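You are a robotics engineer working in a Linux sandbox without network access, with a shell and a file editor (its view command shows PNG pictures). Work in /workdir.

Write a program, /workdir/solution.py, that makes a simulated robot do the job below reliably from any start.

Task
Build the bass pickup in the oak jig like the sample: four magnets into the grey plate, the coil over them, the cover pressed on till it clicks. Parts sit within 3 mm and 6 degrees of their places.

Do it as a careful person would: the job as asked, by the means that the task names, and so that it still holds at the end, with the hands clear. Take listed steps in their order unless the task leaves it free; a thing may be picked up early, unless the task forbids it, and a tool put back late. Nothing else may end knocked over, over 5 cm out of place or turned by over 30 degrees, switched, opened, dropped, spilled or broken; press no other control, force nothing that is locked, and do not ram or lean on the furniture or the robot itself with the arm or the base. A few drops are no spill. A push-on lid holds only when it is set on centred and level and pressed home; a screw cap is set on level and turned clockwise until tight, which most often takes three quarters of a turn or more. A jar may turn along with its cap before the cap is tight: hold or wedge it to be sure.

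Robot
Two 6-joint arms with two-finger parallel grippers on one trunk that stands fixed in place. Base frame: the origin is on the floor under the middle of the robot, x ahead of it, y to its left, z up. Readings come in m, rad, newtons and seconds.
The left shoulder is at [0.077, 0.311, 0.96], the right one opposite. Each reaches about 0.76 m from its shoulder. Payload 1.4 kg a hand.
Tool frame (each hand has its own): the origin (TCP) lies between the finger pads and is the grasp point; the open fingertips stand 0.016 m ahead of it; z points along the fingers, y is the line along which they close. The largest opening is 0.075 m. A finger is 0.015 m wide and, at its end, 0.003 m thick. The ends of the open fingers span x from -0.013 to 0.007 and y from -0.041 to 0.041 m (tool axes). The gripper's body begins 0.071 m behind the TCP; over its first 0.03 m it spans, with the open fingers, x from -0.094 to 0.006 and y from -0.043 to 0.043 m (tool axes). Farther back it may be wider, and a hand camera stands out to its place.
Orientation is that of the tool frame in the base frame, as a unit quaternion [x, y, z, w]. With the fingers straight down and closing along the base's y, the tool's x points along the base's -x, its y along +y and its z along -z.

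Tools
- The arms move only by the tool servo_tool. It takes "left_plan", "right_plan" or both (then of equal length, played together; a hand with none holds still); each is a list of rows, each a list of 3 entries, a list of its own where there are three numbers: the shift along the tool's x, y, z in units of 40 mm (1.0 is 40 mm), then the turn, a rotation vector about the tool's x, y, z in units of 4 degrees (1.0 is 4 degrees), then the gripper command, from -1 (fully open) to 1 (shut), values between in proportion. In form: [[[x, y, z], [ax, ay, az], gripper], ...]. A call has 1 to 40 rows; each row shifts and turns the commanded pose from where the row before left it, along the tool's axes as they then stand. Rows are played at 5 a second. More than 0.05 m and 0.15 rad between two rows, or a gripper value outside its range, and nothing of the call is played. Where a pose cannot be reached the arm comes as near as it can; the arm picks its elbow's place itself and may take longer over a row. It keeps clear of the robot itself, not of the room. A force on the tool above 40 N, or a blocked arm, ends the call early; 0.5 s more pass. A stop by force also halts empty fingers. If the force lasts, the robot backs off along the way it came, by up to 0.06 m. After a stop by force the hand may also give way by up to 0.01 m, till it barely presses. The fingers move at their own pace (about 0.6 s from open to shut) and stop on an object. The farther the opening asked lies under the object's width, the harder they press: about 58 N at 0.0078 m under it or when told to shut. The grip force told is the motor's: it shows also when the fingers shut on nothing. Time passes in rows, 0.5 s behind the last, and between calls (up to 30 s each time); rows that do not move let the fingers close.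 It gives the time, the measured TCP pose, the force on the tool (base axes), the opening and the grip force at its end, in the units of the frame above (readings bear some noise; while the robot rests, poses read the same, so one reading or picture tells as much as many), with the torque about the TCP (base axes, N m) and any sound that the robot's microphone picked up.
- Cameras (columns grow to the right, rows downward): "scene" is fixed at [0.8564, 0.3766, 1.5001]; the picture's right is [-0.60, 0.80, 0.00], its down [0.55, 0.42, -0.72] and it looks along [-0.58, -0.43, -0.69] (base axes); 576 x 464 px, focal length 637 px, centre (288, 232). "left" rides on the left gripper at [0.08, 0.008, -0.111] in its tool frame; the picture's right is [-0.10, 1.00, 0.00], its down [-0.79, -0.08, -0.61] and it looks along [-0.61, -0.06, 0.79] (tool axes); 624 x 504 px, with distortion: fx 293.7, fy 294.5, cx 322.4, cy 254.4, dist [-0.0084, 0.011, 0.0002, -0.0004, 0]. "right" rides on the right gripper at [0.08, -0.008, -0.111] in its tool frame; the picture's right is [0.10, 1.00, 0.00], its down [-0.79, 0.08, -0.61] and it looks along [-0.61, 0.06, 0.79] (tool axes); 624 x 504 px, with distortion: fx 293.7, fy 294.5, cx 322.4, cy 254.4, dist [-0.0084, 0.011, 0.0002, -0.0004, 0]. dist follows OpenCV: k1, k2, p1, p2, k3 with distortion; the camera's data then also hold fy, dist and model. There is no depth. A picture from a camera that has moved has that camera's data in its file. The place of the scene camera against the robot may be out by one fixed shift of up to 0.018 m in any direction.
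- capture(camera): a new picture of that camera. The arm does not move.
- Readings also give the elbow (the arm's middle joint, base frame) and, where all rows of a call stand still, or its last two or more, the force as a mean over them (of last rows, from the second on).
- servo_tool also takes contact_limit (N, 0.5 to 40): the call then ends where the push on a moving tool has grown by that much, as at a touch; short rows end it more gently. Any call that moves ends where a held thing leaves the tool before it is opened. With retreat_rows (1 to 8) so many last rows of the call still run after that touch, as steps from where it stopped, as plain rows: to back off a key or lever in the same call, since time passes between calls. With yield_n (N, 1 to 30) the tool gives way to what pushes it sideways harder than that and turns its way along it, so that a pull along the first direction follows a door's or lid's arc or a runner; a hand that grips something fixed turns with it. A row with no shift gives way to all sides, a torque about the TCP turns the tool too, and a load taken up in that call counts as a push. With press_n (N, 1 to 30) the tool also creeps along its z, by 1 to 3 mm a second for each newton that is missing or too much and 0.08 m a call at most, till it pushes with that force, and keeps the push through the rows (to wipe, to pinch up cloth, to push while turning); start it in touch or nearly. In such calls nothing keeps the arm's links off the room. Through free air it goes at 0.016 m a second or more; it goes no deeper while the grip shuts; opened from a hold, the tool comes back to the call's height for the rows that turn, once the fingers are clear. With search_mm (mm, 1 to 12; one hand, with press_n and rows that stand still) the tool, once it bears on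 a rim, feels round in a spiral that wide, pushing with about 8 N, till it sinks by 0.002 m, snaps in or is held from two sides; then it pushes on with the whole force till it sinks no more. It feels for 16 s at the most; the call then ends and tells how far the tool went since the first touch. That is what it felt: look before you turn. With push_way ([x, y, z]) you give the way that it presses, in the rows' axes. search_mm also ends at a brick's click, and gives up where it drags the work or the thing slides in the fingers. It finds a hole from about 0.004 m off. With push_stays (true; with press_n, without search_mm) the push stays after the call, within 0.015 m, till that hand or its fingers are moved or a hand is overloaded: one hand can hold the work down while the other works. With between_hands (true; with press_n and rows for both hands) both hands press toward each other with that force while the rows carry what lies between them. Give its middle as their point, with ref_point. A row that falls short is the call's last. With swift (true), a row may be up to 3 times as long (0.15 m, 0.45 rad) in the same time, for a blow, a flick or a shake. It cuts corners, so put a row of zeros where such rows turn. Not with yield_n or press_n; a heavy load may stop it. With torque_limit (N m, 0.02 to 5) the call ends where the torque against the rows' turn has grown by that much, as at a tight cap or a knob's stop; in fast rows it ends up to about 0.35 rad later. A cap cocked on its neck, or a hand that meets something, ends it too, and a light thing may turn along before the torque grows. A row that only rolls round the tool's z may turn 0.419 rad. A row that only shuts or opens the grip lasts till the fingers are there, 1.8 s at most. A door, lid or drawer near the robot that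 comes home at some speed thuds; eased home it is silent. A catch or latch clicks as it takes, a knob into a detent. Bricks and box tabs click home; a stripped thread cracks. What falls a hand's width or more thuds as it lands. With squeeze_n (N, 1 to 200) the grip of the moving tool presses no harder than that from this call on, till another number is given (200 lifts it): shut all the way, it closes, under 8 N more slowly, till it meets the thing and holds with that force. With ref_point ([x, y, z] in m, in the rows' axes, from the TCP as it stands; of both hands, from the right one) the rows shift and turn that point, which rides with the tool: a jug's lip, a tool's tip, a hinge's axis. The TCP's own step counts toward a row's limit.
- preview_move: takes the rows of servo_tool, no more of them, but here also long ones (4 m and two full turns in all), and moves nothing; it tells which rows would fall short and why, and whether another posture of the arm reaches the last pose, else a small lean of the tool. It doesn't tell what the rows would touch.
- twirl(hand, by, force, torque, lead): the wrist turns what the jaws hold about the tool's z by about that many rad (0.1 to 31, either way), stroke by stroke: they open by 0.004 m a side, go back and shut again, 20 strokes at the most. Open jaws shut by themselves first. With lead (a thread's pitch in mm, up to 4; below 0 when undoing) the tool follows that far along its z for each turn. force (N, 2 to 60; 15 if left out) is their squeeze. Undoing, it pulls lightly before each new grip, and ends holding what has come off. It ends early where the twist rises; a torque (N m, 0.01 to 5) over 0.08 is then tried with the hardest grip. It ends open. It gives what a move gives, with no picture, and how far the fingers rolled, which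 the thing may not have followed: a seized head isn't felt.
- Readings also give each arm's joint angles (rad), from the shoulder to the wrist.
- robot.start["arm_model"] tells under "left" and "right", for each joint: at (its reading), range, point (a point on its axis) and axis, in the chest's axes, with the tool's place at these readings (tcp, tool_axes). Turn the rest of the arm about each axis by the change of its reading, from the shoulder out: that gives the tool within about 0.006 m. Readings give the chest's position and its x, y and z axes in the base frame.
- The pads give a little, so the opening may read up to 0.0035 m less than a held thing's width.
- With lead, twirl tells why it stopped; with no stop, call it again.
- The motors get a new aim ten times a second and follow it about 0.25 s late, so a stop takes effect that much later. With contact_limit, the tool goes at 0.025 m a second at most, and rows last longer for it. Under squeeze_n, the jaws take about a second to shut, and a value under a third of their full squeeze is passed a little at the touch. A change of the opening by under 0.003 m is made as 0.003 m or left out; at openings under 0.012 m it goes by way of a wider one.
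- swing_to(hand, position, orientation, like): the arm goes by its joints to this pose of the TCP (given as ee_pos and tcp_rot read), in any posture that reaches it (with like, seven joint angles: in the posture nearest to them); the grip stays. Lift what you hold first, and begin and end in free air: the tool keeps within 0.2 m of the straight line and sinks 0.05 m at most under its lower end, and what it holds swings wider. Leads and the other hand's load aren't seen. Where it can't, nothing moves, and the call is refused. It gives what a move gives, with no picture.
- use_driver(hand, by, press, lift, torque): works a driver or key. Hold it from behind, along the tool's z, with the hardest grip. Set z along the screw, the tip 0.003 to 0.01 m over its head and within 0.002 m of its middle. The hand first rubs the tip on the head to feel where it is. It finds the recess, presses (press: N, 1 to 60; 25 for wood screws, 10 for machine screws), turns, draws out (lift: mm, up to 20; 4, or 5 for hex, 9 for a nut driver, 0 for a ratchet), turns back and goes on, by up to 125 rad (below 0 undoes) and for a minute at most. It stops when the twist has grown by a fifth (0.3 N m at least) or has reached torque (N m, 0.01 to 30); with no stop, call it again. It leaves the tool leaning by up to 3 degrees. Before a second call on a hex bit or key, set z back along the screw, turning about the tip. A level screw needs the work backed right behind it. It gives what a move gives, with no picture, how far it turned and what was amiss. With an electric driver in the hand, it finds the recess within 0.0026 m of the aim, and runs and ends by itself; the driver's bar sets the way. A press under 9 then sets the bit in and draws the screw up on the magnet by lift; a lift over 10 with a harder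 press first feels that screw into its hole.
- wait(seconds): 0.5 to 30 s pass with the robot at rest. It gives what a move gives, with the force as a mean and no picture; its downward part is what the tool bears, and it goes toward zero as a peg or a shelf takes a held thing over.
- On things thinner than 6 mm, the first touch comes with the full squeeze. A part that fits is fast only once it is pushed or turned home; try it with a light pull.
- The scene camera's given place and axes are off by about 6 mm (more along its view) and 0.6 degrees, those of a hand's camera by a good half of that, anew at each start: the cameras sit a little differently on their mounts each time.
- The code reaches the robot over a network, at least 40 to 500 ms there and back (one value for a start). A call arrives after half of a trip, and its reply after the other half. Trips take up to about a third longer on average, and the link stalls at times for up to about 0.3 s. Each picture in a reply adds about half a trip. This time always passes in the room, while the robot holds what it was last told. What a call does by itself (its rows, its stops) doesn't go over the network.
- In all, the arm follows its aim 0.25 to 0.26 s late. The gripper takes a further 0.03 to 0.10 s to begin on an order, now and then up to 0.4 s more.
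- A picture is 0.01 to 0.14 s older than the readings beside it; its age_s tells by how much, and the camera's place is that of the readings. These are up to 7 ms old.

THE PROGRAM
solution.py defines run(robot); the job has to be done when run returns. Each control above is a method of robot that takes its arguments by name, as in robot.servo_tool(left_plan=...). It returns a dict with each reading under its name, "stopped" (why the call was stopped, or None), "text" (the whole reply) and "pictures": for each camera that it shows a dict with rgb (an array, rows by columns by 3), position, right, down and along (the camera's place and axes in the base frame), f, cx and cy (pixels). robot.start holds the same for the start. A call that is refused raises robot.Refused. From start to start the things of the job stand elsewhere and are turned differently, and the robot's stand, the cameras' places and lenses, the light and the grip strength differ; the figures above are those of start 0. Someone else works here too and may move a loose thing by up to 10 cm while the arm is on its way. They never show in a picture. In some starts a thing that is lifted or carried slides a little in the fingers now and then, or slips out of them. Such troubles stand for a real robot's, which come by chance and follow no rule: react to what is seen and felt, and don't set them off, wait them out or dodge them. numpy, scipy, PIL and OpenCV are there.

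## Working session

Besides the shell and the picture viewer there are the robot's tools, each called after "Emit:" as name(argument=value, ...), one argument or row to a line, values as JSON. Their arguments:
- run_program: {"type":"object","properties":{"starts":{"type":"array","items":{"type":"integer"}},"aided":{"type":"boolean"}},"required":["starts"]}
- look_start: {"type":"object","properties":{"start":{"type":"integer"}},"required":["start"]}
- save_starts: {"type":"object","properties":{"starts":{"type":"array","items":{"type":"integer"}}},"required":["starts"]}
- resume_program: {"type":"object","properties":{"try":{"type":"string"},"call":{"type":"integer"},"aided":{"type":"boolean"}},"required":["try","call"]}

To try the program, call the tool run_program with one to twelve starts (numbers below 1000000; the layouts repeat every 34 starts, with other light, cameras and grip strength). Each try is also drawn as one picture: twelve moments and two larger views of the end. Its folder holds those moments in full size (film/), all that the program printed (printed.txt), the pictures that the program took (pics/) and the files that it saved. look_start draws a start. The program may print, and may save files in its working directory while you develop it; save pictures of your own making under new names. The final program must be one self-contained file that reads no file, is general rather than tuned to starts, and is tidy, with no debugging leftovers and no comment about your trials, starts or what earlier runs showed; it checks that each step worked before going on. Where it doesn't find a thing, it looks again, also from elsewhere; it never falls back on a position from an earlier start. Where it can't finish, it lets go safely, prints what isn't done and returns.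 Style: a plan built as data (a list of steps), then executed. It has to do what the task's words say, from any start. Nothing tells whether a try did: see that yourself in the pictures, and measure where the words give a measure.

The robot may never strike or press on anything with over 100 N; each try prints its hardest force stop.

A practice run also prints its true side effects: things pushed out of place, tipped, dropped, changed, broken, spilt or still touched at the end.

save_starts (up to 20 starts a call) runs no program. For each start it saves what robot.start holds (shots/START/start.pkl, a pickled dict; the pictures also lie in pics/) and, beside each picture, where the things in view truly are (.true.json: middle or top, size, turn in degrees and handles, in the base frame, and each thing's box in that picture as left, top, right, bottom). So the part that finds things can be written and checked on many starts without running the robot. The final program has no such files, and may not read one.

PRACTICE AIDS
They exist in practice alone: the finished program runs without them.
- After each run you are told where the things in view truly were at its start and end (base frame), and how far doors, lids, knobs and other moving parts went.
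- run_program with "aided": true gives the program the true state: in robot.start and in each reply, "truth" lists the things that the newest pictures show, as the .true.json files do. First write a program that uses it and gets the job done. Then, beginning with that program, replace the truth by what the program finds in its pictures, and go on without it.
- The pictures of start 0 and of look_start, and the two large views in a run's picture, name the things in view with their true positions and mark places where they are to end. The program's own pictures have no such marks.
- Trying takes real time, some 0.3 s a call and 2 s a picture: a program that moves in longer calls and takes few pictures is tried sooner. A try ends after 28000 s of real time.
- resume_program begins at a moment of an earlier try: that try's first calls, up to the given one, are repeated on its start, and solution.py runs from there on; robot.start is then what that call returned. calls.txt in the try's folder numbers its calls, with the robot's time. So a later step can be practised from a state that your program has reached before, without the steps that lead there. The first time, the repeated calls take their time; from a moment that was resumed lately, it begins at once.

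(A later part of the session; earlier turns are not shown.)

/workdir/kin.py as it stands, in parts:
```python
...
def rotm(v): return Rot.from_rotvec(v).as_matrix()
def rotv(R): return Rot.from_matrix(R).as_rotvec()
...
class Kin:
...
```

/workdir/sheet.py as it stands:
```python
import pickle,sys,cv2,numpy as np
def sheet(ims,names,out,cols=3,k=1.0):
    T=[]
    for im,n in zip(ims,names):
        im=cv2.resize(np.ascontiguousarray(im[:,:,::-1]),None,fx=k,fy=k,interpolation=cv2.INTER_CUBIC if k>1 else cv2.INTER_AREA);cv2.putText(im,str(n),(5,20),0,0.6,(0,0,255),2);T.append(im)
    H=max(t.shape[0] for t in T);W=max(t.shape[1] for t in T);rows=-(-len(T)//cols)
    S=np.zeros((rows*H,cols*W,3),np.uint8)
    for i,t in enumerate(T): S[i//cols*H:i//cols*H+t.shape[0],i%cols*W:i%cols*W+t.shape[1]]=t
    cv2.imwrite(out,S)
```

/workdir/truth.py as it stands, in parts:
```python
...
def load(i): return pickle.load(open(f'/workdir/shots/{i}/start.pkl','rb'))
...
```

Emit:
run_program(
  starts=[4,29],
  aided=true,
)

```text
start 4: the program ran to its end; ended at 218 s after 230 calls; force stops 0; side effects: none; picture: runs/007_start4/film.png
truly, at the start (base frame, m): copper coil middle [0.458, 0.086, 0.806], turned 154.0 degrees; rod magnet middle [0.313, 0.065, 0.81], turned -119.0 degrees; rod magnet middle [0.373, -0.177, 0.81], turned 71.0 degrees; rod magnet middle [0.496, -0.029, 0.81], turned -16.0 degrees; rod magnet middle [0.363, -0.123, 0.81], turned 26.0 degrees; black pickup cover middle [0.342, -0.019, 0.808], turned 86.0 degrees; mounted sample pickup middle [0.43, -0.2, 0.814], turned -90.0 degrees; grey bobbin plate middle [0.435, -0.05, 0.817], turned -90.0 degrees; ink pad lid middle [0.535, -0.115, 0.814], turned to -0.0 degrees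 (shut 0.0, open 115.0); black ink pad middle [0.537, -0.115, 0.806], turned -90.0 degrees; rubber stamp middle [0.55, -0.01, 0.839], turned -90.0 degrees; mahogany offcut middle [0.63, -0.24, 0.822], turned -90.0 degrees; maple finish sample middle [0.62, 0.17, 0.806], turned -86.0 degrees
truly, at the end (base frame, m): copper coil middle [0.458, 0.086, 0.806], turned 154.0 degrees; rod magnet middle [0.313, 0.065, 0.81], turned -119.0 degrees; rod magnet middle [0.373, -0.177, 0.81], turned 71.0 degrees; rod magnet middle [0.496, -0.029, 0.81], turned -16.0 degrees; rod magnet middle [0.363, -0.123, 0.81], turned 26.0 degrees; black pickup cover middle [0.342, -0.019, 0.808], turned 86.0 degrees; mounted sample pickup middle [0.43, -0.2, 0.814], turned -90.0 degrees; white index card middle [0.58, 0.31, 0.8], turned -90.0 degrees
truly, parts that move: ink pad lid turns from 0 (shut) to 115 (open) degrees: -0 at the start, -0 to -0 on the way, -0 at the end
075 0.1 
t 188.5 cmd [ 0.33   -0.0309  0.894 ] err [2.9 2.9 4.5] dq [ -5  -5 -13  -2  -9  -5] F [-5.0, -7.7, -0.8] op 0.075 0.0 
t 189.6 cmd [ 0.3577 -0.0215  0.9225] err [-5.1 -3.6 -9.8] dq [ 5 13 21  3  8  3] F [3.2, 5.3, 0.2] op 0.075 0.1 
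t 190.5 cmd [ 0.3577 -0.0215  0.9225] err [-5.  -3.8 -9.9] dq [ 5 13 21  3 10  3] F [-0.2, 2.1, -2.5] op 0.075 0.0 
t 192.0 cmd [ 0.3047 -0.0977  0.9288] err [-2.1  2.2 -2.5] dq [ 7 16 -8  9 -7 -2] F [5.8, 6.3, 1.8] op 0.075 0.1 
t 192.9 cmd [ 0.3047 -0.0977  0.9288] err [-2.2  1.9 -2.6] dq [ 5 16 -8 11 -7 -4] F [3.7, 3.0, 0.7] op 0.075 0.0 
t 195.6 cmd [ 0.4171 -0.1123  0.939 ] err [-2.1 -1.3  3. ] dq [  2 -21  13  -6  12  -7] F [-1.5, 0.4, 0.1] op 0.075 0.0 
t 196.5 cmd [ 0.4171 -0.1123  0.939 ] err [-2.  -1.3  2.9] dq [  2 -19  13  -6  12  -6] F [-4.4, -0.2, -0.6] op 0.075 0.0 
t 199.0 cmd [ 0.3267 -0.0361  0.9392] err [ 1.   0.3 -3.8] dq [ -6   9   1  -8 -12  -8] F [1.4, 1.1, -0.1] op 0.075 0.0 
t 200.0 cmd [ 0.3267 -0.0361  0.9392] err [ 1.   0.6 -3.9] dq [ -6   9   1  -8 -12  -6] F [3.8, 2.4, 0.2] op 0.075 0.0 
t 201.9 cmd [ 0.4026 -0.0024  0.9946] err [-5.1  0.1 -1. ] dq [ 4 -7 11  4 -7 -8] F [0.2, 0.7, 0.6] op 0.075 0.1 
t 202.8 cmd [ 0.4026 -0.0024  0.9946] err [-5.1  0.1 -1.1] dq [  4  -7  11   4  -7 -10] F [-1.2, -1.6, -1.5] op 0.075 0.1 
t 204.1 cmd [0.3964 0.0355 0.9915] err [-0.  -5.5  2.1] dq [ -4 -17  18   2  13   9] F [-5.1, -6.9, -3.3] op 0.075 0.1 
t 205.2 cmd [ 0.4026 -0.0024  0.9946] err [ 1.1  4.7 -6.2] dq [ 3 21 -6 -8 -9 -8] F [6.8, 7.1, 2.2] op 0.075 0.1 
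t 206.1 cmd [ 0.4026 -0.0024  0.9946] err [ 1.1  4.7 -6.4] dq [ 3 21 -6 -8 -9 -8] F [4.1, 4.8, 2.3] op 0.075 0.0 
t 207.9 cmd [ 0.4097 -0.0533  0.9374] err [-1.1 -0.6  2. ] dq [  3 -24  27 -19   8  -9] F [-8.4, -3.8, -3.7] op 0.075 0.2 
t 208.8 cmd [ 0.4097 -0.0533  0.9374] err [-0.8 -0.7  2. ] dq [  3 -24  27 -21   8  -9] F [-6.7, -3.7, -2.8] op 0.075 0.0 
t 211.2 cmd [ 0.4034 -0.1451  0.9049] err [-0.6  0.1 -5.1] dq [  6  21 -13  11  12  -6] F [7.0, 0.8, 0.7] op 0.075 0.1 
t 212.1 cmd [ 0.4034 -0.1451  0.9049] err [-0.9 -0.  -5.2] dq [  6  21 -13  12  12  -6] F [5.7, 0.5, 0.3] op 0.075 0.0 
t 213.4 cmd [ 0.4434 -0.1305  0.8936] err [-0.2 -0.9 -1.8] dq [ -7  12 -10  12 -11  -7] F [2.3, -0.6, 0.4] op 0.075 0.0 
t 214.3 cmd [ 0.4434 -0.1305  0.8936] err [-0.2 -0.9 -1.7] dq [ -7  12 -10  12 -11  -7] F [1.6, -0.1, 0.5] op 0.075 0.0 
t 218.3 cmd [ 0.25 -0.47  1.  ] err [ 5.7 -1.9 -2.3] dq [  1  17 -10 -10  -7   3] F [7.3, -3.9, 3.0] op 0.075 0.1

start 29: the program ran to its end; ended at 285 s after 230 calls; force stops 0; side effects: none; picture: runs/007_start29/film.png
truly, at the start (base frame, m): copper coil middle [0.425, 0.198, 0.806], turned 144.0 degrees; rod magnet middle [0.428, 0.134, 0.81], turned -70.0 degrees; rod magnet middle [0.31, -0.085, 0.81], turned 15.0 degrees; rod magnet middle [0.427, 0.277, 0.81], turned 38.0 degrees; rod magnet middle [0.425, -0.029, 0.81], turned 20.0 degrees; black pickup cover middle [0.363, -0.04, 0.808], turned 101.0 degrees; mounted sample pickup middle [0.48, -0.1, 0.814], turned -90.0 degrees; grey bobbin plate middle [0.485, 0.05, 0.817], turned -90.0 degrees; ink pad lid middle [0.585, -0.015, 0.814], turned to -0.0 degrees (shut 0.0, open 115.0); black ink pad middle [0.587, -0.015, 0.806], turned -90.0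 degrees
truly, at the end (base frame, m): copper coil middle [0.425, 0.198, 0.806], turned 144.0 degrees; rod magnet middle [0.428, 0.134, 0.81], turned -70.0 degrees; rod magnet middle [0.31, -0.085, 0.81], turned 15.0 degrees; rod magnet middle [0.427, 0.277, 0.81], turned 38.0 degrees; rod magnet middle [0.425, -0.029, 0.81], turned 20.0 degrees; black pickup cover middle [0.363, -0.04, 0.808], turned 101.0 degrees; white index card middle [0.63, 0.41, 0.8], turned -90.0 degrees
truly, parts that move: ink pad lid turns from 0 (shut) to 115 (open) degrees: -0 at the start, -0 to -0 on the way, -0 at the end
54 0.0194 0.9154] err [ 1.3 -0.7  3. ] dq [  0 -17  18 -14   9   4] F [-14.0, -6.6, -4.0] op 0.0751 0.0 
t 247.5 cmd [0.4379 0.0364 0.9234] err [ -0.4  -2.1 -11.8] dq [ -6  23   5  -2 -10  -4] F [-5.6, -4.8, -3.1] op 0.0751 0.1 
t 248.7 cmd [0.4379 0.0364 0.9234] err [ -0.5  -1.7 -11.3] dq [ -6  23   5  -2 -12  -6] F [0.0, -1.0, -1.2] op 0.0751 0.0 
t 251.5 cmd [0.3547 0.0023 0.9288] err [ 0.8 -1.6 -7.1] dq [-7 15  5 -5 -9 -8] F [-3.7, -5.3, -2.6] op 0.0751 0.0 
t 252.6 cmd [0.3547 0.0023 0.9288] err [ 0.8 -1.6 -6.8] dq [ -7  14   5  -5 -11  -8] F [1.5, -0.1, -0.5] op 0.0751 0.0 
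t 255.4 cmd [ 0.447  -0.0198  0.9292] err [-3.6 -2.5  4.1] dq [  3 -23  18   4  14  -8] F [-0.4, -0.1, 1.0] op 0.0751 0.1 
t 256.5 cmd [ 0.447  -0.0198  0.9292] err [-3.  -3.5  3.9] dq [  1 -21  18   4  14  -8] F [-6.3, -2.6, -0.4] op 0.0751 0.1 
t 259.0 cmd [ 0.4671 -0.0123  0.939 ] err [-0.5  0.   7.3] dq [  3 -22   8  -7  11  -8] F [-1.8, 0.1, 1.4] op 0.0751 0.1 
t 260.1 cmd [ 0.4671 -0.0123  0.939 ] err [-0.5 -0.1  7.1] dq [  3 -22   8  -7  11  -8] F [-4.5, -1.4, 0.5] op 0.0751 0.1 
t 263.1 cmd [0.406  0.0624 0.8968] err [-1.  -2.4 -6.2] dq [-5 13  1  5 -9 -1] F [10.6, 8.9, 1.9] op 0.0751 0.1 
t 264.2 cmd [0.406  0.0624 0.8968] err [-1.  -2.3 -6.7] dq [-5 13  3  3 -9 -1] F [5.4, 4.6, 0.7] op 0.0751 0.1 
t 266.2 cmd [0.3963 0.0333 0.8589] err [2.7 1.8 8.5] dq [  1 -21   4 -12   6  -7] F [-0.2, 0.2, 0.6] op 0.0751 0.0 
t 267.5 cmd [0.406  0.0624 0.8968] err [ -4.6  -5.8 -14.9] dq [ -7  24  14  10 -11   4] F [-3.8, -4.1, -3.2] op 0.0751 0.1 
t 268.7 cmd [0.406  0.0624 0.8968] err [ -4.2  -5.5 -14.2] dq [ -7  22  14   8 -11   4] F [-0.1, 0.3, -2.5] op 0.0751 0.0 
t 271.1 cmd [ 0.4163 -0.0045  0.9746] err [  0.8   0.5 -10. ] dq [ 4 20  1 -5 14 -5] F [9.2, 5.4, 0.9] op 0.0751 0.1 
t 272.2 cmd [ 0.4163 -0.0045  0.9746] err [  0.8   0.4 -10.2] dq [ 4 22  1 -5 14 -5] F [3.4, 2.1, -1.2] op 0.0751 0.1 
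t 274.2 cmd [ 0.4422 -0.0105  0.9216] err [-0.2 -0.8 -7.1] dq [  3  20 -13  14  13 -10] F [11.8, 6.1, 0.7] op 0.0751 0.1 
t 275.3 cmd [ 0.4422 -0.0105  0.9216] err [-0.3 -0.8 -7.3] dq [  3  20 -12  12  13 -10] F [5.9, 3.1, 0.1] op 0.0751 0.1 
t 277.6 cmd [0.4333 0.0481 0.9935] err [-0.3  0.3  3.5] dq [ -3  -6  -3   0 -10 -10] F [-10.0, -7.8, -4.8] op 0.0751 0.1 
t 278.8 cmd [0.4333 0.0481 0.9935] err [-0.3  1.1  4.9] dq [ -2  -4 -12   3 -12 -10] F [-5.7, -5.5, -4.0] op 0.0751 0.0 
t 284.4 cmd [ 0.25 -0.47  1.  ] err [ 2.8 -2.  -1.8] dq [ 6 13 -5 -7 10 10] F [5.9, -2.8, 2.0] op 0.0751 0.1
```

```bash
cd /workdir; python3 - <<'E'
from sheet import *
ims=[];n=[]
for run in('007_start4','007_start29'):
    st,L,M=pickle.load(open(f'runs/{run}/log.pkl','rb'))
    for l in L[2::12]: ims.append(l[3]['pictures'][l[1]]['rgb']);n.append(l[1]+l[0])
    print({k:(p['f'],p['fy'],p['cx'],p['cy'],p['dist']) for k,p in st['pictures'].items() if k!='scene'})
sheet(ims,n,'view/a.png',4,.75)
E
grep -c "out of reach" runs/007*/printed.txt
```

```text
{'right': (293.7, 294.5, 322.4, 254.4, array([-0.0084,  0.011 ,  0.0002, -0.0004,  0.    ])), 'left': (293.7, 294.5, 322.4, 254.4, array([-0.0084,  0.011 ,  0.0002, -0.0004,  0.    ]))}
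{'right': (293.7, 294.5, 322.4, 254.4, array([-0.0084,  0.011 ,  0.0002, -0.0004,  0.    ])), 'left': (293.7, 294.5, 322.4, 254.4, array([-0.0084,  0.011 ,  0.0002, -0.0004,  0.    ]))}
runs/007_start29/printed.txt:0
runs/007_start4/printed.txt:0
```

View /workdir/view/a.png

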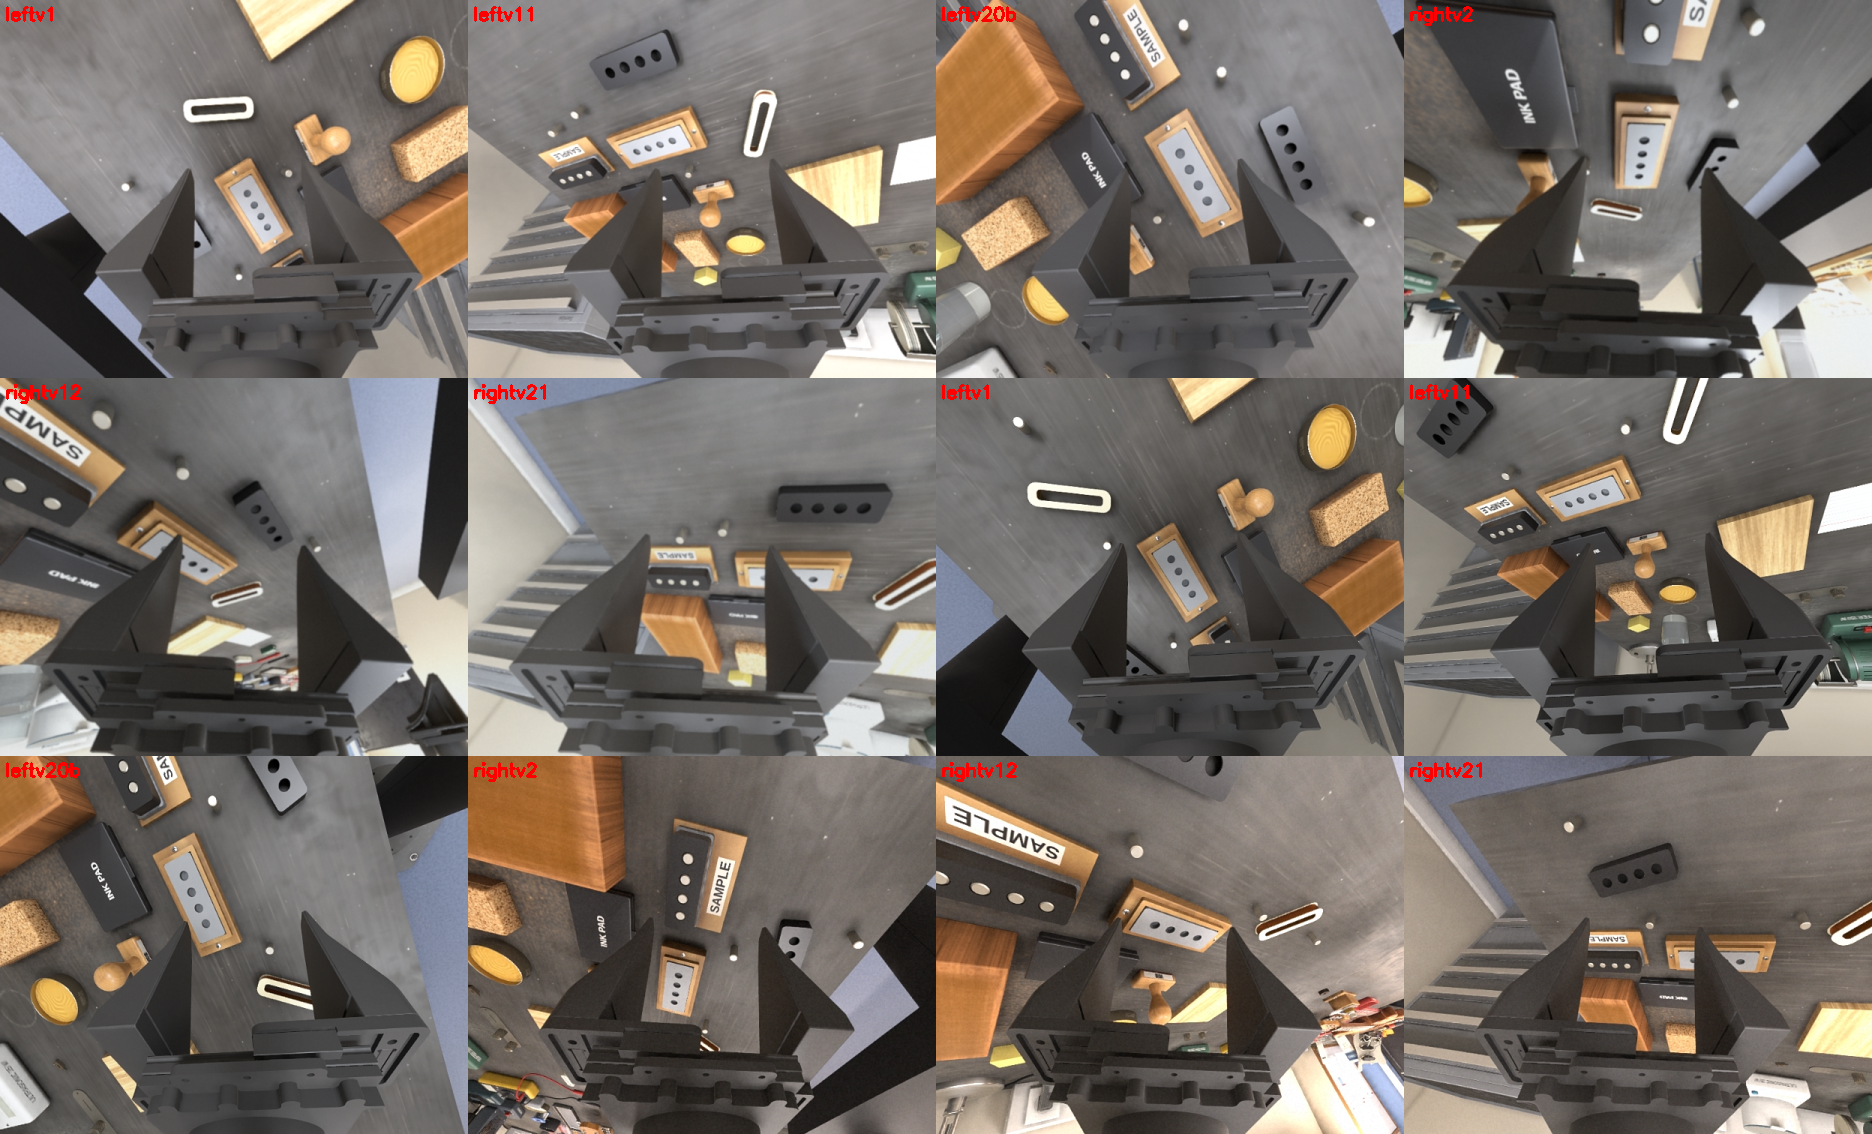

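```bash
cd /workdir; cat > vis0.py <<'E'
import numpy as np, cv2
from kin import *
class Cam:
    def __init__(s,pic):
        s.rgb=pic['rgb'].astype(np.float32);s.t=np.array(pic['position'],float)
        s.R=Rot.from_matrix(np.array([pic['right'],pic['down'],pic['along']]).T).as_matrix()
        s.f=np.array([pic['f'],pic.get('fy',pic['f'])]);s.c=np.array([pic['cx'],pic['cy']]);s.d=np.array(pic.get('dist',np.zeros(5)))
        r,g,b=cv2.split(s.rgb);s.ch={'grey':(r+g+b)/3,'warm':r-b,'blue':b}
    def proj(s,P,R=None,t=None):
        Q=(P-(s.t if t is None else t))@(s.R if R is None else R);z=np.maximum(Q[...,2],1e-3);x=Q[...,0]/z;y=Q[...,1]/z
        k1,k2,p1,p2,k3=s.d;r2=np.minimum(x*x+y*y,4);k=1+r2*(k1+r2*(k2+r2*k3))
        return np.stack([x*k+2*p1*x*y+p2*(r2+2*x*x),y*k+p1*(r2+2*y*y)+2*p2*x*y],-1)*s.f+s.c
    def rays(s,uv):
        K=np.array([[s.f[0],0,s.c[0]],[0,s.f[1],s.c[1]],[0,0,1]])
        n=cv2.undistortPoints(np.asarray(uv,float).reshape(-1,1,2),K,s.d).reshape(-1,2)
        return np.c_[n,np.ones(len(n))]@s.R.T
    def onz(s,uv,z):
        d=s.rays(uv);return s.t+d*((z-s.t[2])/d[:,2])[:,None]
    def top(s,img,c,half,res,R=np.eye(3)):
        u=np.arange(-half[0],half[0]+res/2,res);v=np.arange(-half[1],half[1]+res/2,res)
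        U,V=np.meshgrid(u,v);P=c+U[...,None]*R[:,0]+V[...,None]*R[:,1]
        m=s.proj(P).astype(np.float32)
        return cv2.remap(img,m[...,0],m[...,1],cv2.INTER_CUBIC),m
def rrect(a,b,r,z,step=.002,c=(0,0),n=None):
    P=[];T=[]
    nx,ny,nr=n or (int(round(2*(a-r)/step)),int(round(2*(b-r)/step)),int(round(np.pi/2*r/step*1.5)))
    for k in range(4):
        Rz=rotm([0,0,k*np.pi/2]);A,B,m=(a,b,ny) if k%2==0 else (b,a,nx)
        for t in (np.arange(m)+.5)/max(m,1)*2-1: P.append(Rz@[A,t*(B-r),0]);T.append(Rz@[0,1,0])
        for t in (np.arange(nr)+.5)/max(nr,1)*np.pi/2: P.append(Rz@[A-r+r*np.cos(t),B-r+r*np.sin(t),0]);T.append(Rz@[-np.sin(t),np.cos(t),0])
    return np.array(P)+[c[0],c[1],z],np.array(T)
def circ(r,z,c,n=20):
    t=(np.arange(n)+.5)/n*2*np.pi
    return np.c_[c[0]+r*np.cos(t),c[1]+r*np.sin(t),np.full(n,z)],np.c_[-np.sin(t),np.cos(t),0*t]
def search(img,uv,n,pol,reach,sig=None):
    k=np.arange(-reach-1.5,reach+1.51,.5);tn=np.c_[-n[:,1],n[:,0]]
    pr=0
    for o in(-1,0,1):
        m=(uv[:,None]+o*tn[:,None]+k[None,:,None]*n[:,None]).astype(np.float32)
        pr=pr+cv2.remap(img,m[...,0],m[...,1],cv2.INTER_CUBIC,borderMode=cv2.BORDER_REPLICATE)/3
    g=(pr[:,4:]+pr[:,3:-1]-pr[:,1:-3]-pr[:,:-4])/3*pol;kk=k[2:-2]
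    sc=g[:,1:-1]*np.exp(-.5*(kk[1:-1]/(sig or reach))**2)*((g[:,1:-1]>=g[:,:-2])&(g[:,1:-1]>=g[:,2:]))
    i=sc.argmax(1)+1;r=np.arange(len(i));a,b,c=g[r,i-1],g[r,i],g[r,i+1]
    off=kk[i]+.5*np.clip(.5*(a-c)/np.minimum(a-2*b+c,-1e-6),-1,1)
    return off,np.where(sc.max(1)>0,b,0)
def gripmask(cam,h,op=.075):
    m=np.zeros(cam.rgb.shape[:2],np.uint8)
    Rc=Rot.from_matrix(np.array({'left':[[-.1,1,0],[-.79,-.08,-.61],[-.61,-.06,.79]],'right':[[.1,1,0],[-.79,.08,-.61],[-.61,.06,.79]]}[h]).T).as_matrix();tc=np.array([.08,.008 if h=='left' else -.008,-.111])
    for sg in(1,-1):
        V=np.array([[.001,0,.016],[.001,.003,.016],[-.009,0,.016],[-.009,.003,.016],[.007,0,-.06],[.007,.03,-.05],[.007,.04,-.066],[-.06,0,-.06],[-.06,.03,-.06]])+[0,op/2,0]
        cv2.fillConvexPoly(m,cv2.convexHull(np.round(cam.proj(V*[1,sg,1],Rc,tc)).astype(np.int32)),1)
    m[365:]=1
    return cv2.dilate(m,np.ones((15,15),np.uint8))
E
cat > cal1.py <<'E'
from vis0 import *
import pickle
from scipy.optimize import least_squares
np.set_printoptions(precision=3,suppress=True,linewidth=200)
G0=dict(pitch=.018,hr=.005,pa=.048,pb=.017,pr=.003,ba=.066,bb=.026,bt=-.007,bz=-.021,pz=0.)
def model(G):
    M=[]
    for i in range(4): M.append((*circ(G['hr'],0,((i-1.5)*G['pitch'],0)),'grey',1,0))
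    M.append((*rrect(G['pa'],G['pb'],G['pr'],G['pz'],n=(30,10,0)),'blue',-1,1))
    M.append((*rrect(G['ba'],G['bb'],.003,G['bt'],n=(30,12,0)),'warm',-1,2))
    M.append((*rrect(G['ba'],G['bb'],.003,G['bz'],n=(30,12,0)),'warm',-1,3))
    return M
RJ=rotm([0,0,np.pi/2])
def measure(cam,mask,R,t,G,reach):
    out=[];i0=0
    for P,T,ch,pol,cl in model(G):
        N=np.c_[T[:,1],-T[:,0],0*T[:,0]]
        uv=cam.proj(P,R,t);d=cam.proj(P+T*1e-4,R,t)-uv;n=np.c_[d[:,1],-d[:,0]];n/=np.linalg.norm(n,axis=1)[:,None]
        n*=np.sign(((cam.proj(P+N*1e-4,R,t)-uv)*n).sum(1))[:,None]
        ok=(uv>4).all(1)&(uv<[619,499]).all(1);ii=np.clip(np.round(uv).astype(int),0,[623,503]);ok&=mask[ii[:,1],ii[:,0]]==0
        face=((t-P)*N).sum(1)>0
        if cl==2: ok&=~face
        if cl==3: ok&=face
        off,st=search(cam.ch[ch],uv,n,pol,min(reach,4) if cl==0 else reach);ok&=st>5
        out.append((np.flatnonzero(ok)+i0,(uv+off[:,None]*n)[ok],n[ok],np.full(ok.sum(),cl)));i0+=len(P)
    return [np.concatenate(x) for x in zip(*out)]
def pts(G): return np.vstack([m[0] for m in model(G)])
def fit(cam,mask,R,t,G):
    P=pts(G)
    for reach in(8,5,3,2,2):
        idx,uv,n,cl=measure(cam,mask,R,t,G,reach)
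        if len(idx)<60: return None
        def f(x):
            D=rotm(x[:3]);return np.r_[((cam.proj(P[idx],D@R,D@t+x[3:6])-uv)*n).sum(1)+x[6+np.minimum(cl,2)],x[6:]*10,x[:3]*3]
        s=least_squares(f,np.zeros(9),loss='cauchy',f_scale=reach/6,x_scale=[.01]*3+[.001]*3+[.3]*3);D=rotm(s.x[:3]);R,t=D@R,D@t+s.x[3:6]
    return R,t,(idx,uv,n,cl),np.median(np.abs(s.fun)),s.x[6:]
def coarse(cam,mask,c):
    R=RJ.T@cam.R;t=RJ.T@(cam.t-c);best=None
    cam2=Cam.__new__(Cam);cam2.__dict__=dict(cam.__dict__);cam2.R,cam2.t=R,t
    w=np.clip(cam.ch['warm']/(cam.ch['grey']+20),0,.6);b=cam.ch['blue']/255
    W,m=cam2.top(w,np.zeros(3),(.11,.07),.001);B,_=cam2.top(b,np.zeros(3),(.11,.07),.001);V,_=cam2.top(1-mask.astype(np.float32),np.zeros(3),(.11,.07),.001)
    for sc in(.88,.92,.96,1,1.04,1.08,1.12):
      for a in range(-10,11,2):
        U,Vv=np.meshgrid(np.arange(-70,71),np.arange(-40,41));ca,sa=np.cos(np.radians(a)),np.sin(np.radians(a));u=abs(U*ca+Vv*sa)/sc;v=abs(-U*sa+Vv*ca)/sc
        inner=(u<48)&(v<17);ring=(u<55)&(v<22)&~inner;hole=(np.hypot(np.minimum(abs(u-9),abs(u-27)),v)<5)
        k1=(ring/ring.sum()-inner/inner.sum()).astype(np.float32);k2=((inner&~hole)/(inner&~hole).sum()-.5*hole/hole.sum()-.5*ring/ring.sum()).astype(np.float32)
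        S=cv2.matchTemplate(W,k1,cv2.TM_CCORR)+cv2.matchTemplate(B,k2,cv2.TM_CCORR);j=np.unravel_index(S.argmax(),S.shape)
        if best is None or S[j]>best[0]: best=(S[j],sc,a,j[1]-40,j[0]-30)
    s,sc,a,du,dv=best;D=rotm([0,0,-np.radians(a)])
    return D@R,D@(t-np.array([du,dv,0])*.001)/sc,s
if __name__=='__main__':
    V=[]
    for run,c in(('007_start4',[.435,-.05,.821]),('007_start29',[.485,.05,.821])):
        st,L,M=pickle.load(open(f'runs/{run}/log.pkl','rb'))
        for n,h,r,cp in L:
            cam=Cam(cp['pictures'][h]);mask=gripmask(cam,h);R,t,s=coarse(cam,mask,np.array(c));o=fit(cam,mask,R,t,G0)
            if o is None: continue
            V.append(dict(run=run,c=np.array(c),n=n,h=h,r=r,pic=cp['pictures'][h],R=o[0],t=o[1],m=o[2],e=o[3],s=s))
    print(np.array([v['e'] for v in V]))
    pickle.dump(V,open('cal1.pkl','wb'))
E
time python3 cal1.py; python3 - <<'E'
from cal1 import *;from sheet import *
V=pickle.load(open('cal1.pkl','rb'));V.sort(key=lambda v:np.linalg.norm(v['t'][:2])+np.linalg.norm(v['t'])*.5)
ims=[]
for v in V[:6]:
    cam=Cam(v['pic']);cam.R,cam.t=v['R'],v['t'];im,_=cam.top(v['pic']['rgb'],np.zeros(3),(.075,.035),.00016)
    for p in pts(G0)[:160]: cv2.circle(im,(int((p[0]+.075)/.00016),int((p[1]+.035)/.00016)),1,(255,0,0),-1)
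    ims.append(im)
sheet(ims,[v['t']*1000 for v in V[:6]],'view/a.png',2)
E
```

```text
[0.078 0.098 0.095 0.104 0.106 0.103 0.1   0.076 0.086 0.076 0.118 0.074 0.069 0.071 0.089 0.052 0.039 0.05  0.125 0.051 0.12  0.115 0.101 0.053 0.128 0.109 0.103 0.053 0.142 0.07  0.225 0.248 0.174
 0.066 0.189 0.116 0.109 0.081 0.142 0.145 0.064 0.078 0.1   0.115 0.119 0.099 0.108 0.139 0.115 0.094 0.121 0.139 0.086 0.123 0.068 0.09  0.084 0.141 0.125 0.137 0.076 0.097 0.148 0.133 0.117 0.151
 0.1   0.147 0.233 0.284 0.102 0.099 0.111 0.092 0.1   0.136 0.166 0.109 0.086 0.081 0.089 0.1   0.112 0.076 0.09  0.066 0.056 0.052 0.067 0.162 0.062 0.047 0.07  0.09  0.083 0.119 0.129 0.047 0.079
 0.148 0.125 0.225 0.131 0.138 0.067 0.102 0.114 0.086 0.122 0.078 0.089 0.066 0.081 0.093 0.093 0.153 0.122 0.092 0.065 0.145 0.071 0.074 0.08  0.236 0.09  0.157 0.19  0.189 0.077 0.072 0.139 0.065
 0.203 0.122 0.086 0.109 0.122 0.137 0.16  0.121]
real	0m33.042s
user	0m32.785s
sys	0m0.384s
```

View /workdir/view/a.png

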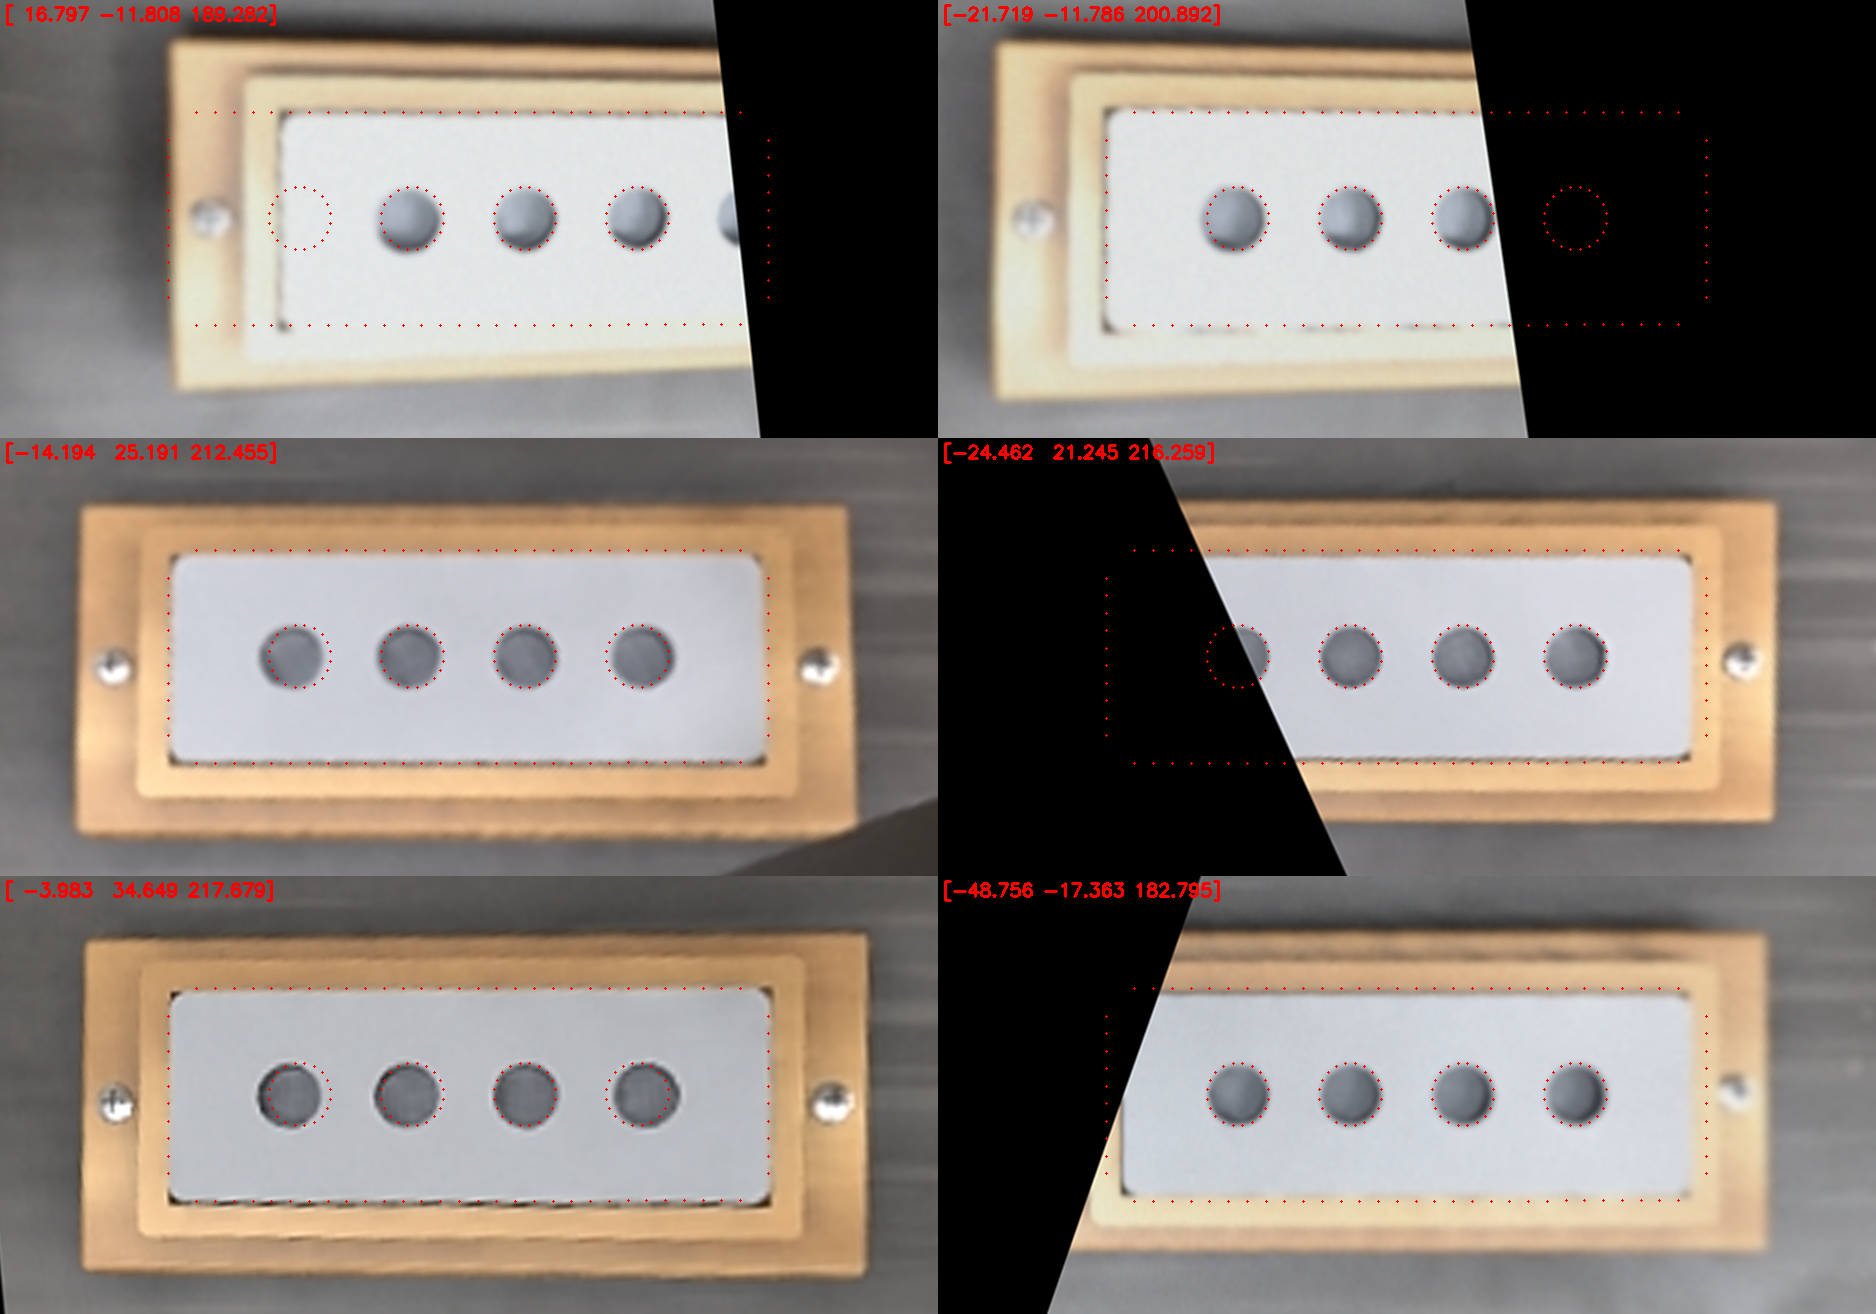

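```bash
cd /workdir; sed -i "s/pitch=.018,hr=.005,pa=.048,pb=.017,pr=.003,ba=.066,bb=.026/pitch=.019,hr=.0052,pa=.048,pb=.017,pr=.003,ba=.065,bb=.028/; s/abs(u-9),abs(u-27)/abs(u-9.5),abs(u-28.5)/" cal1.py; python3 cal1.py >/dev/null; cat > cal2.py <<'E'
from cal1 import *
from scipy.sparse import lil_matrix
V=pickle.load(open('cal1.pkl','rb'));V=[v for v in V if len(v['m'][0])>200 and v['e']<.2];print(len(V))
names=['hr','pa','pb','ba','bb','bt','bz','pz'];G=dict(G0);cams=[Cam(v['pic']) for v in V]
for it in range(2):
    for v,c in zip(V,cams):
        v['R'],v['t'],v['m'],v['e'],v['b']=fit(c,gripmask(c,v['h']),v['R'],v['t'],G)
    P0=pts(G);dP=[]
    for n in names:
        g=dict(G);g[n]+=1e-4;dP.append((pts(g)-P0)/1e-4)
    dP=np.array(dP);H=0;b=0
    for v,c in zip(V,cams):
        idx,uv,n,cl=v['m']
        def f(x):
            D=rotm(x[:3]);P=P0[idx]+np.tensordot(x[9:],dP[:,idx],1)
            return np.r_[((c.proj(P,D@v['R'],D@v['t']+x[3:6])-uv)*n).sum(1)+x[6+np.minimum(cl,2)],x[6:9]*3]
        x=np.r_[np.zeros(6),v['b'],np.zeros(len(names))];r=f(x);Jm=np.array([(f(x+e*1e-6)-r)/1e-6 for e in np.eye(len(x))]).T
        w=1/np.sqrt(1+(r/.25)**2);Jm*=w[:,None];r=r*w;A,B=Jm[:,:9],Jm[:,9:];Pj=B-A@np.linalg.lstsq(A,B,rcond=None)[0]
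        H=H+Pj.T@Pj;b=b+Pj.T@r
    d=-np.linalg.solve(H,b)
    for n,x in zip(names,d): G[n]+=x
    print({k:round(x*1000,2) for k,x in G.items()},np.mean([v['e'] for v in V]),np.mean([v['b'] for v in V],0),np.std([v['b'] for v in V],0))
for v,c in zip(V,cams):
    v['R'],v['t'],v['m'],v['e'],v['b']=fit(c,gripmask(c,v['h']),v['R'],v['t'],G)
pickle.dump((G,V),open('cal2.pkl','wb'))
E
python3 cal2.py; cat > cal3.py <<'E'
from cal1 import *
G,V=pickle.load(open('cal2.pkl','rb'))
for run in('007_start4','007_start29'):
  st=pickle.load(open(f'runs/{run}/log.pkl','rb'))[0]
  for h in('left','right'):
    W=[v for v in V if v['run']==run and v['h']==h];k=Kin(st,h);print(run,h,len(W))
    for v in W[:12]:
        c=Cam(v['pic']);Rt=RJ@v['R'];tt=RJ@v['t']+v['c'];p=np.array(v['r'][h+'_ee_pos']);pt=tt+Rt@c.R.T@(p-c.t)
        print('  %5s'%v['n'],np.array(v['r'][h+'_joint angles'])[J].round(2),'rot',np.degrees(rotv(Rt@c.R.T)).round(2),'cam',((tt-c.t)*1000).round(1),'tcp',((pt-p)*1000).round(1))
E
python3 cal3.py
```

```text
117
{'pitch': 19.0, 'hr': np.float64(5.08), 'pa': np.float64(48.02), 'pb': np.float64(17.0), 'pr': 3.0, 'ba': np.float64(65.04), 'bb': np.float64(27.99), 'bt': np.float64(-7.37), 'bz': np.float64(-20.11), 'pz': np.float64(0.09)} 0.08768289700029412 [-0.31  -0.097 -0.475] [0.146 0.247 0.343]
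{'pitch': 19.0, 'hr': np.float64(5.04), 'pa': np.float64(48.01), 'pb': np.float64(16.98), 'pr': 3.0, 'ba': np.float64(65.03), 'bb': np.float64(27.98), 'bt': np.float64(-7.49), 'bz': np.float64(-19.88), 'pz': np.float64(0.11)} 0.0770886481771594 [-0.154 -0.052 -0.147] [0.147 0.188 0.227]
007_start4 left 34
     v0 [ 0.67  0.7   1.12  1.2   1.2  -1.22] rot [1.1  3.77 2.11] cam [-1.2 14.5 -3.3] tcp [-2.  14.1 -2.2]
    v0b [ 0.67  0.74  1.13  1.18  1.18 -1.22] rot [1.17 3.9  1.86] cam [-1.9 12.4 -3.8] tcp [-3.3 12.2 -2.5]
     v1 [ 0.9   0.82  0.85  1.43  2.05 -1.12] rot [0.62 1.35 2.45] cam [-2.1 11.8 -5.3] tcp [-3.7 13.6 -5.9]
     v2 [ 0.7   0.69  1.18  1.1   1.47 -0.73] rot [0.76 2.86 1.87] cam [-4.3  8.8 -1.6] tcp [-5.9 10.3 -3.4]
     v3 [ 0.73  0.7   0.99  1.39  1.59 -0.72] rot [0.45 2.57 2.51] cam [-3.5  9.5 -0.8] tcp [-4.8 10.7 -1.8]
     v4 [ 0.77  0.79  0.85  1.37  1.68 -0.34] rot [0.35 2.89 2.26] cam [-1.5  7.3 -0.7] tcp [-3.9  9.7 -3.5]
    v4b [ 0.78  0.82  0.86  1.37  1.7  -0.34] rot [0.5  2.89 1.99] cam [-1.9  5.9 -1.5] tcp [-5.   8.4 -4.3]
     v5 [ 0.86  0.76  1.02  1.17  1.73 -0.33] rot [0.49 3.   1.97] cam [-0.6  9.3 -3.4] tcp [-3.1 11.8 -6.6]
     v6 [ 0.66  0.66  0.94  1.34  1.37 -0.28] rot [0.46 3.37 1.74] cam [-3.1  4.6  1.5] tcp [-5.3  6.5 -1.7]
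     v7 [ 0.78  0.93  0.78  1.29  1.54 -0.22] rot [0.44 3.09 2.2 ] cam [-0.   8.2 -0.1] tcp [-2.3 10.7 -3.1]
     v8 [ 0.85  0.95  0.73  1.15  1.61 -0.13] rot [0.48 3.32 1.64] cam [ 0.6  9.5 -2.1] tcp [-1.8 12.  -6.3]
    v8b [ 0.85  0.98  0.74  1.13  1.6  -0.13] rot [0.55 3.44 1.68] cam [ 0.7  9.7 -2.8] tcp [-1.9 12.3 -7.2]
007_start4 right 25
     v0 [ 0.39  0.55  1.43  1.07  1.46 -1.57] rot [-3.17 -0.1  -0.88] cam [-7.4  2.9  1.1] tcp [-6.  -2.3 -3.6]
    v0b [ 0.4   0.54  1.45  1.04  1.44 -1.59] rot [-2.96 -0.13 -0.54] cam [-8.   5.8  0.4] tcp [-7.   0.8 -4. ]
     v1 [ 0.61  0.29  1.62  1.24  1.5  -1.36] rot [-2.84 -0.2  -0.88] cam [-6.4  1.  -2.9] tcp [-4.9 -3.6 -6.8]
     v2 [ 0.38  0.66  1.23  1.22  1.19 -1.2 ] rot [-2.87  2.12 -0.43] cam [-1.2  5.3  0.2] tcp [-3.1  1.6 -4.6]
     v4 [ 0.72  0.72  1.06  1.16  1.5  -1.1 ] rot [-2.74  1.04 -0.94] cam [-1.4  0.8 -5.4] tcp [-1.7 -3.7 -9.5]
    v4b [ 0.73  0.68  1.08  1.14  1.52 -1.1 ] rot [-2.76  0.6  -0.72] cam [-3.1  2.8 -4.4] tcp [-2.9 -1.8 -8.8]
     v5 [ 0.55  0.56  1.25  1.35  1.14 -1.  ] rot [-3.22  0.37 -0.42] cam [-4.6  5.  -0.6] tcp [-4.3  0.9 -6.6]
     v6 [ 0.71  0.47  1.53  0.82  1.63 -0.74] rot [-2.91  0.46 -1.2 ] cam [-0.8  2.7 -3.6] tcp [ 0.4 -2.8 -8.7]
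     v7 [ 0.59  0.48  1.36  1.08  1.35 -0.7 ] rot [-3.16  0.71 -0.87] cam [-2.5  5.2 -0.7] tcp [-1.9  0.3 -6.8]
     v8 [ 0.78  0.9   0.83  1.33  1.82 -0.56] rot [-2.63 -0.67 -0.84] cam [-0.1  2.  -4.5] tcp [ 2.2 -3.9 -7. ]
    v8b [ 0.78  0.89  0.82  1.33  1.81 -0.56] rot [-2.79 -0.52 -0.91] cam [-0.1  2.2 -4.3] tcp [ 2.  -4.  -7.1]
     v9 [ 0.66  0.89  0.95  1.37  1.64 -0.52] rot [-3.13 -0.44 -0.43] cam [-0.7  5.7 -2.7] tcp [ 0.7 -1.  -6.1]
007_start29 left 32
     v0 [ 0.42  0.7   1.13  1.29  1.18 -1.49] rot [-0.84 -2.26  2.58] cam [-12.1   1.2   2.4] tcp [-4.3 -1.8  2.3]
    v0b [ 0.42  0.69  1.13  1.29  1.18 -1.5 ] rot [-0.9  -2.21  2.22] cam [-12.6  -1.    2.6] tcp [-5.6 -3.8  2.5]
     v1 [ 0.66  0.62  1.22  1.15  2.04 -1.38] rot [-2.62 -3.75  2.21] cam [-20.2   2.2  -4.1] tcp [-10.1  -3.4  -1.6]
     v2 [ 0.61  0.89  0.88  1.22  1.67 -1.19] rot [-2.03 -2.57  2.17] cam [-14.8  -2.6  -2.4] tcp [-6.7 -6.6  0.4]
     v3 [ 0.45  0.64  1.26  1.1   1.43 -0.98] rot [-1.42 -2.32  2.26] cam [-12.2  -4.5  -1.7] tcp [-4.5 -6.3  1.4]
     v5 [ 0.61  0.59  1.29  1.03  1.68 -0.57] rot [-2.25 -2.37  2.45] cam [-10.8  -5.1  -5.6] tcp [-3.4 -6.5 -0.1]
     v6 [ 0.39  0.63  0.94  1.41  1.32 -0.54] rot [-1.31 -2.4   2.23] cam [-10.2  -7.2  -2.3] tcp [-2.9 -7.1  2.1]
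     v7 [ 0.63  0.76  1.07  0.99  1.53 -0.34] rot [-2.28 -1.88  2.35] cam [-8.7 -6.  -3.4] tcp [-2.4 -6.5  2.5]
     v8 [ 0.62  0.78  1.03  1.26  1.77 -0.22] rot [-2.36 -2.53  2.19] cam [-9.6 -7.5 -7.1] tcp [-2.9 -9.1 -1.9]
    v8b [ 0.62  0.83  0.99  1.29  1.79 -0.2 ] rot [-2.13 -2.6   2.6 ] cam [-8.3 -6.2 -7.9] tcp [-1.2 -7.1 -3. ]
     v9 [ 0.62  0.84  0.83  1.32  1.79 -0.08] rot [-2.55 -2.45  2.38] cam [-7.1 -6.4 -7.3] tcp [-1.  -7.  -1.5]
    v10 [ 0.55  0.33  1.42  1.03  1.61 -0.01] rot [-2.13 -2.02  2.06] cam [-7.  -9.4 -1.9] tcp [-2.2 -8.5  3.9]
007_start29 right 26
     v0 [ 0.39  0.43  1.51  0.98  1.11 -1.49] rot [-1.33 -0.23  0.87] cam [-0.  -6.1  3. ] tcp [-1.5 -8.2  0.1]
    v0b [ 0.4   0.43  1.51  0.96  1.1  -1.51] rot [-1.68  0.22  1.24] cam [ 1.7 -4.7  6.1] tcp [-1.1 -7.4  2.8]
     v1 [ 0.74  0.68  1.01  1.42  1.5  -1.23] rot [-1.45  0.1   1.22] cam [ 1.4 -3.1  3.6] tcp [-0.4 -6.7  1.7]
     v2 [ 0.57  0.63  1.3   1.06  1.63 -1.08] rot [-1.52  0.08  1.45] cam [-2.1 -2.1  3.3] tcp [-4.4 -5.   1. ]
     v3 [ 0.91  0.63  1.14  1.3   1.66 -0.88] rot [-1.86  0.35  1.1 ] cam [ 2.2 -3.9  2.5] tcp [ 0.  -7.9  0.1]
     v4 [ 0.85  0.69  1.17  1.02  1.72 -0.59] rot [-2.06  0.39  1.48] cam [-1.  -4.5  2.6] tcp [-4.  -7.2 -0.9]
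    v4b [ 0.84  0.69  1.18  1.    1.72 -0.59] rot [-2.08  0.43  1.2 ] cam [ 0.5 -6.3  2.8] tcp [-2.1 -9.2 -0.8]
     v5 [ 0.83  0.76  1.03  1.08  1.73 -0.46] rot [-2.1   0.41  1.45] cam [-1.9 -4.6  2.6] tcp [-4.8 -7.  -0.9]
     v7 [ 0.68  0.56  1.17  1.09  1.72 -0.25] rot [-1.94  0.68  1.09] cam [-3.9 -5.2  2.2] tcp [-6.4 -6.7 -1.3]
    v10 [ 0.67  0.85  0.99  0.96  1.63 -0.06] rot [-1.85  0.9   1.22] cam [-2.6 -6.1  1.5] tcp [-5.5 -6.9 -2.3]
    v11 [0.84 0.79 1.12 0.89 1.72 0.09] rot [-2.85  4.18  0.65] cam [ 5.3 -3.4 11.2] tcp [-1.4 -6.5  1.4]
    v12 [0.58 0.77 1.14 0.93 1.33 0.14] rot [-1.73  1.37  1.24] cam [-1.7 -4.1  3.7] tcp [-5.4 -4.9 -0.6]
```

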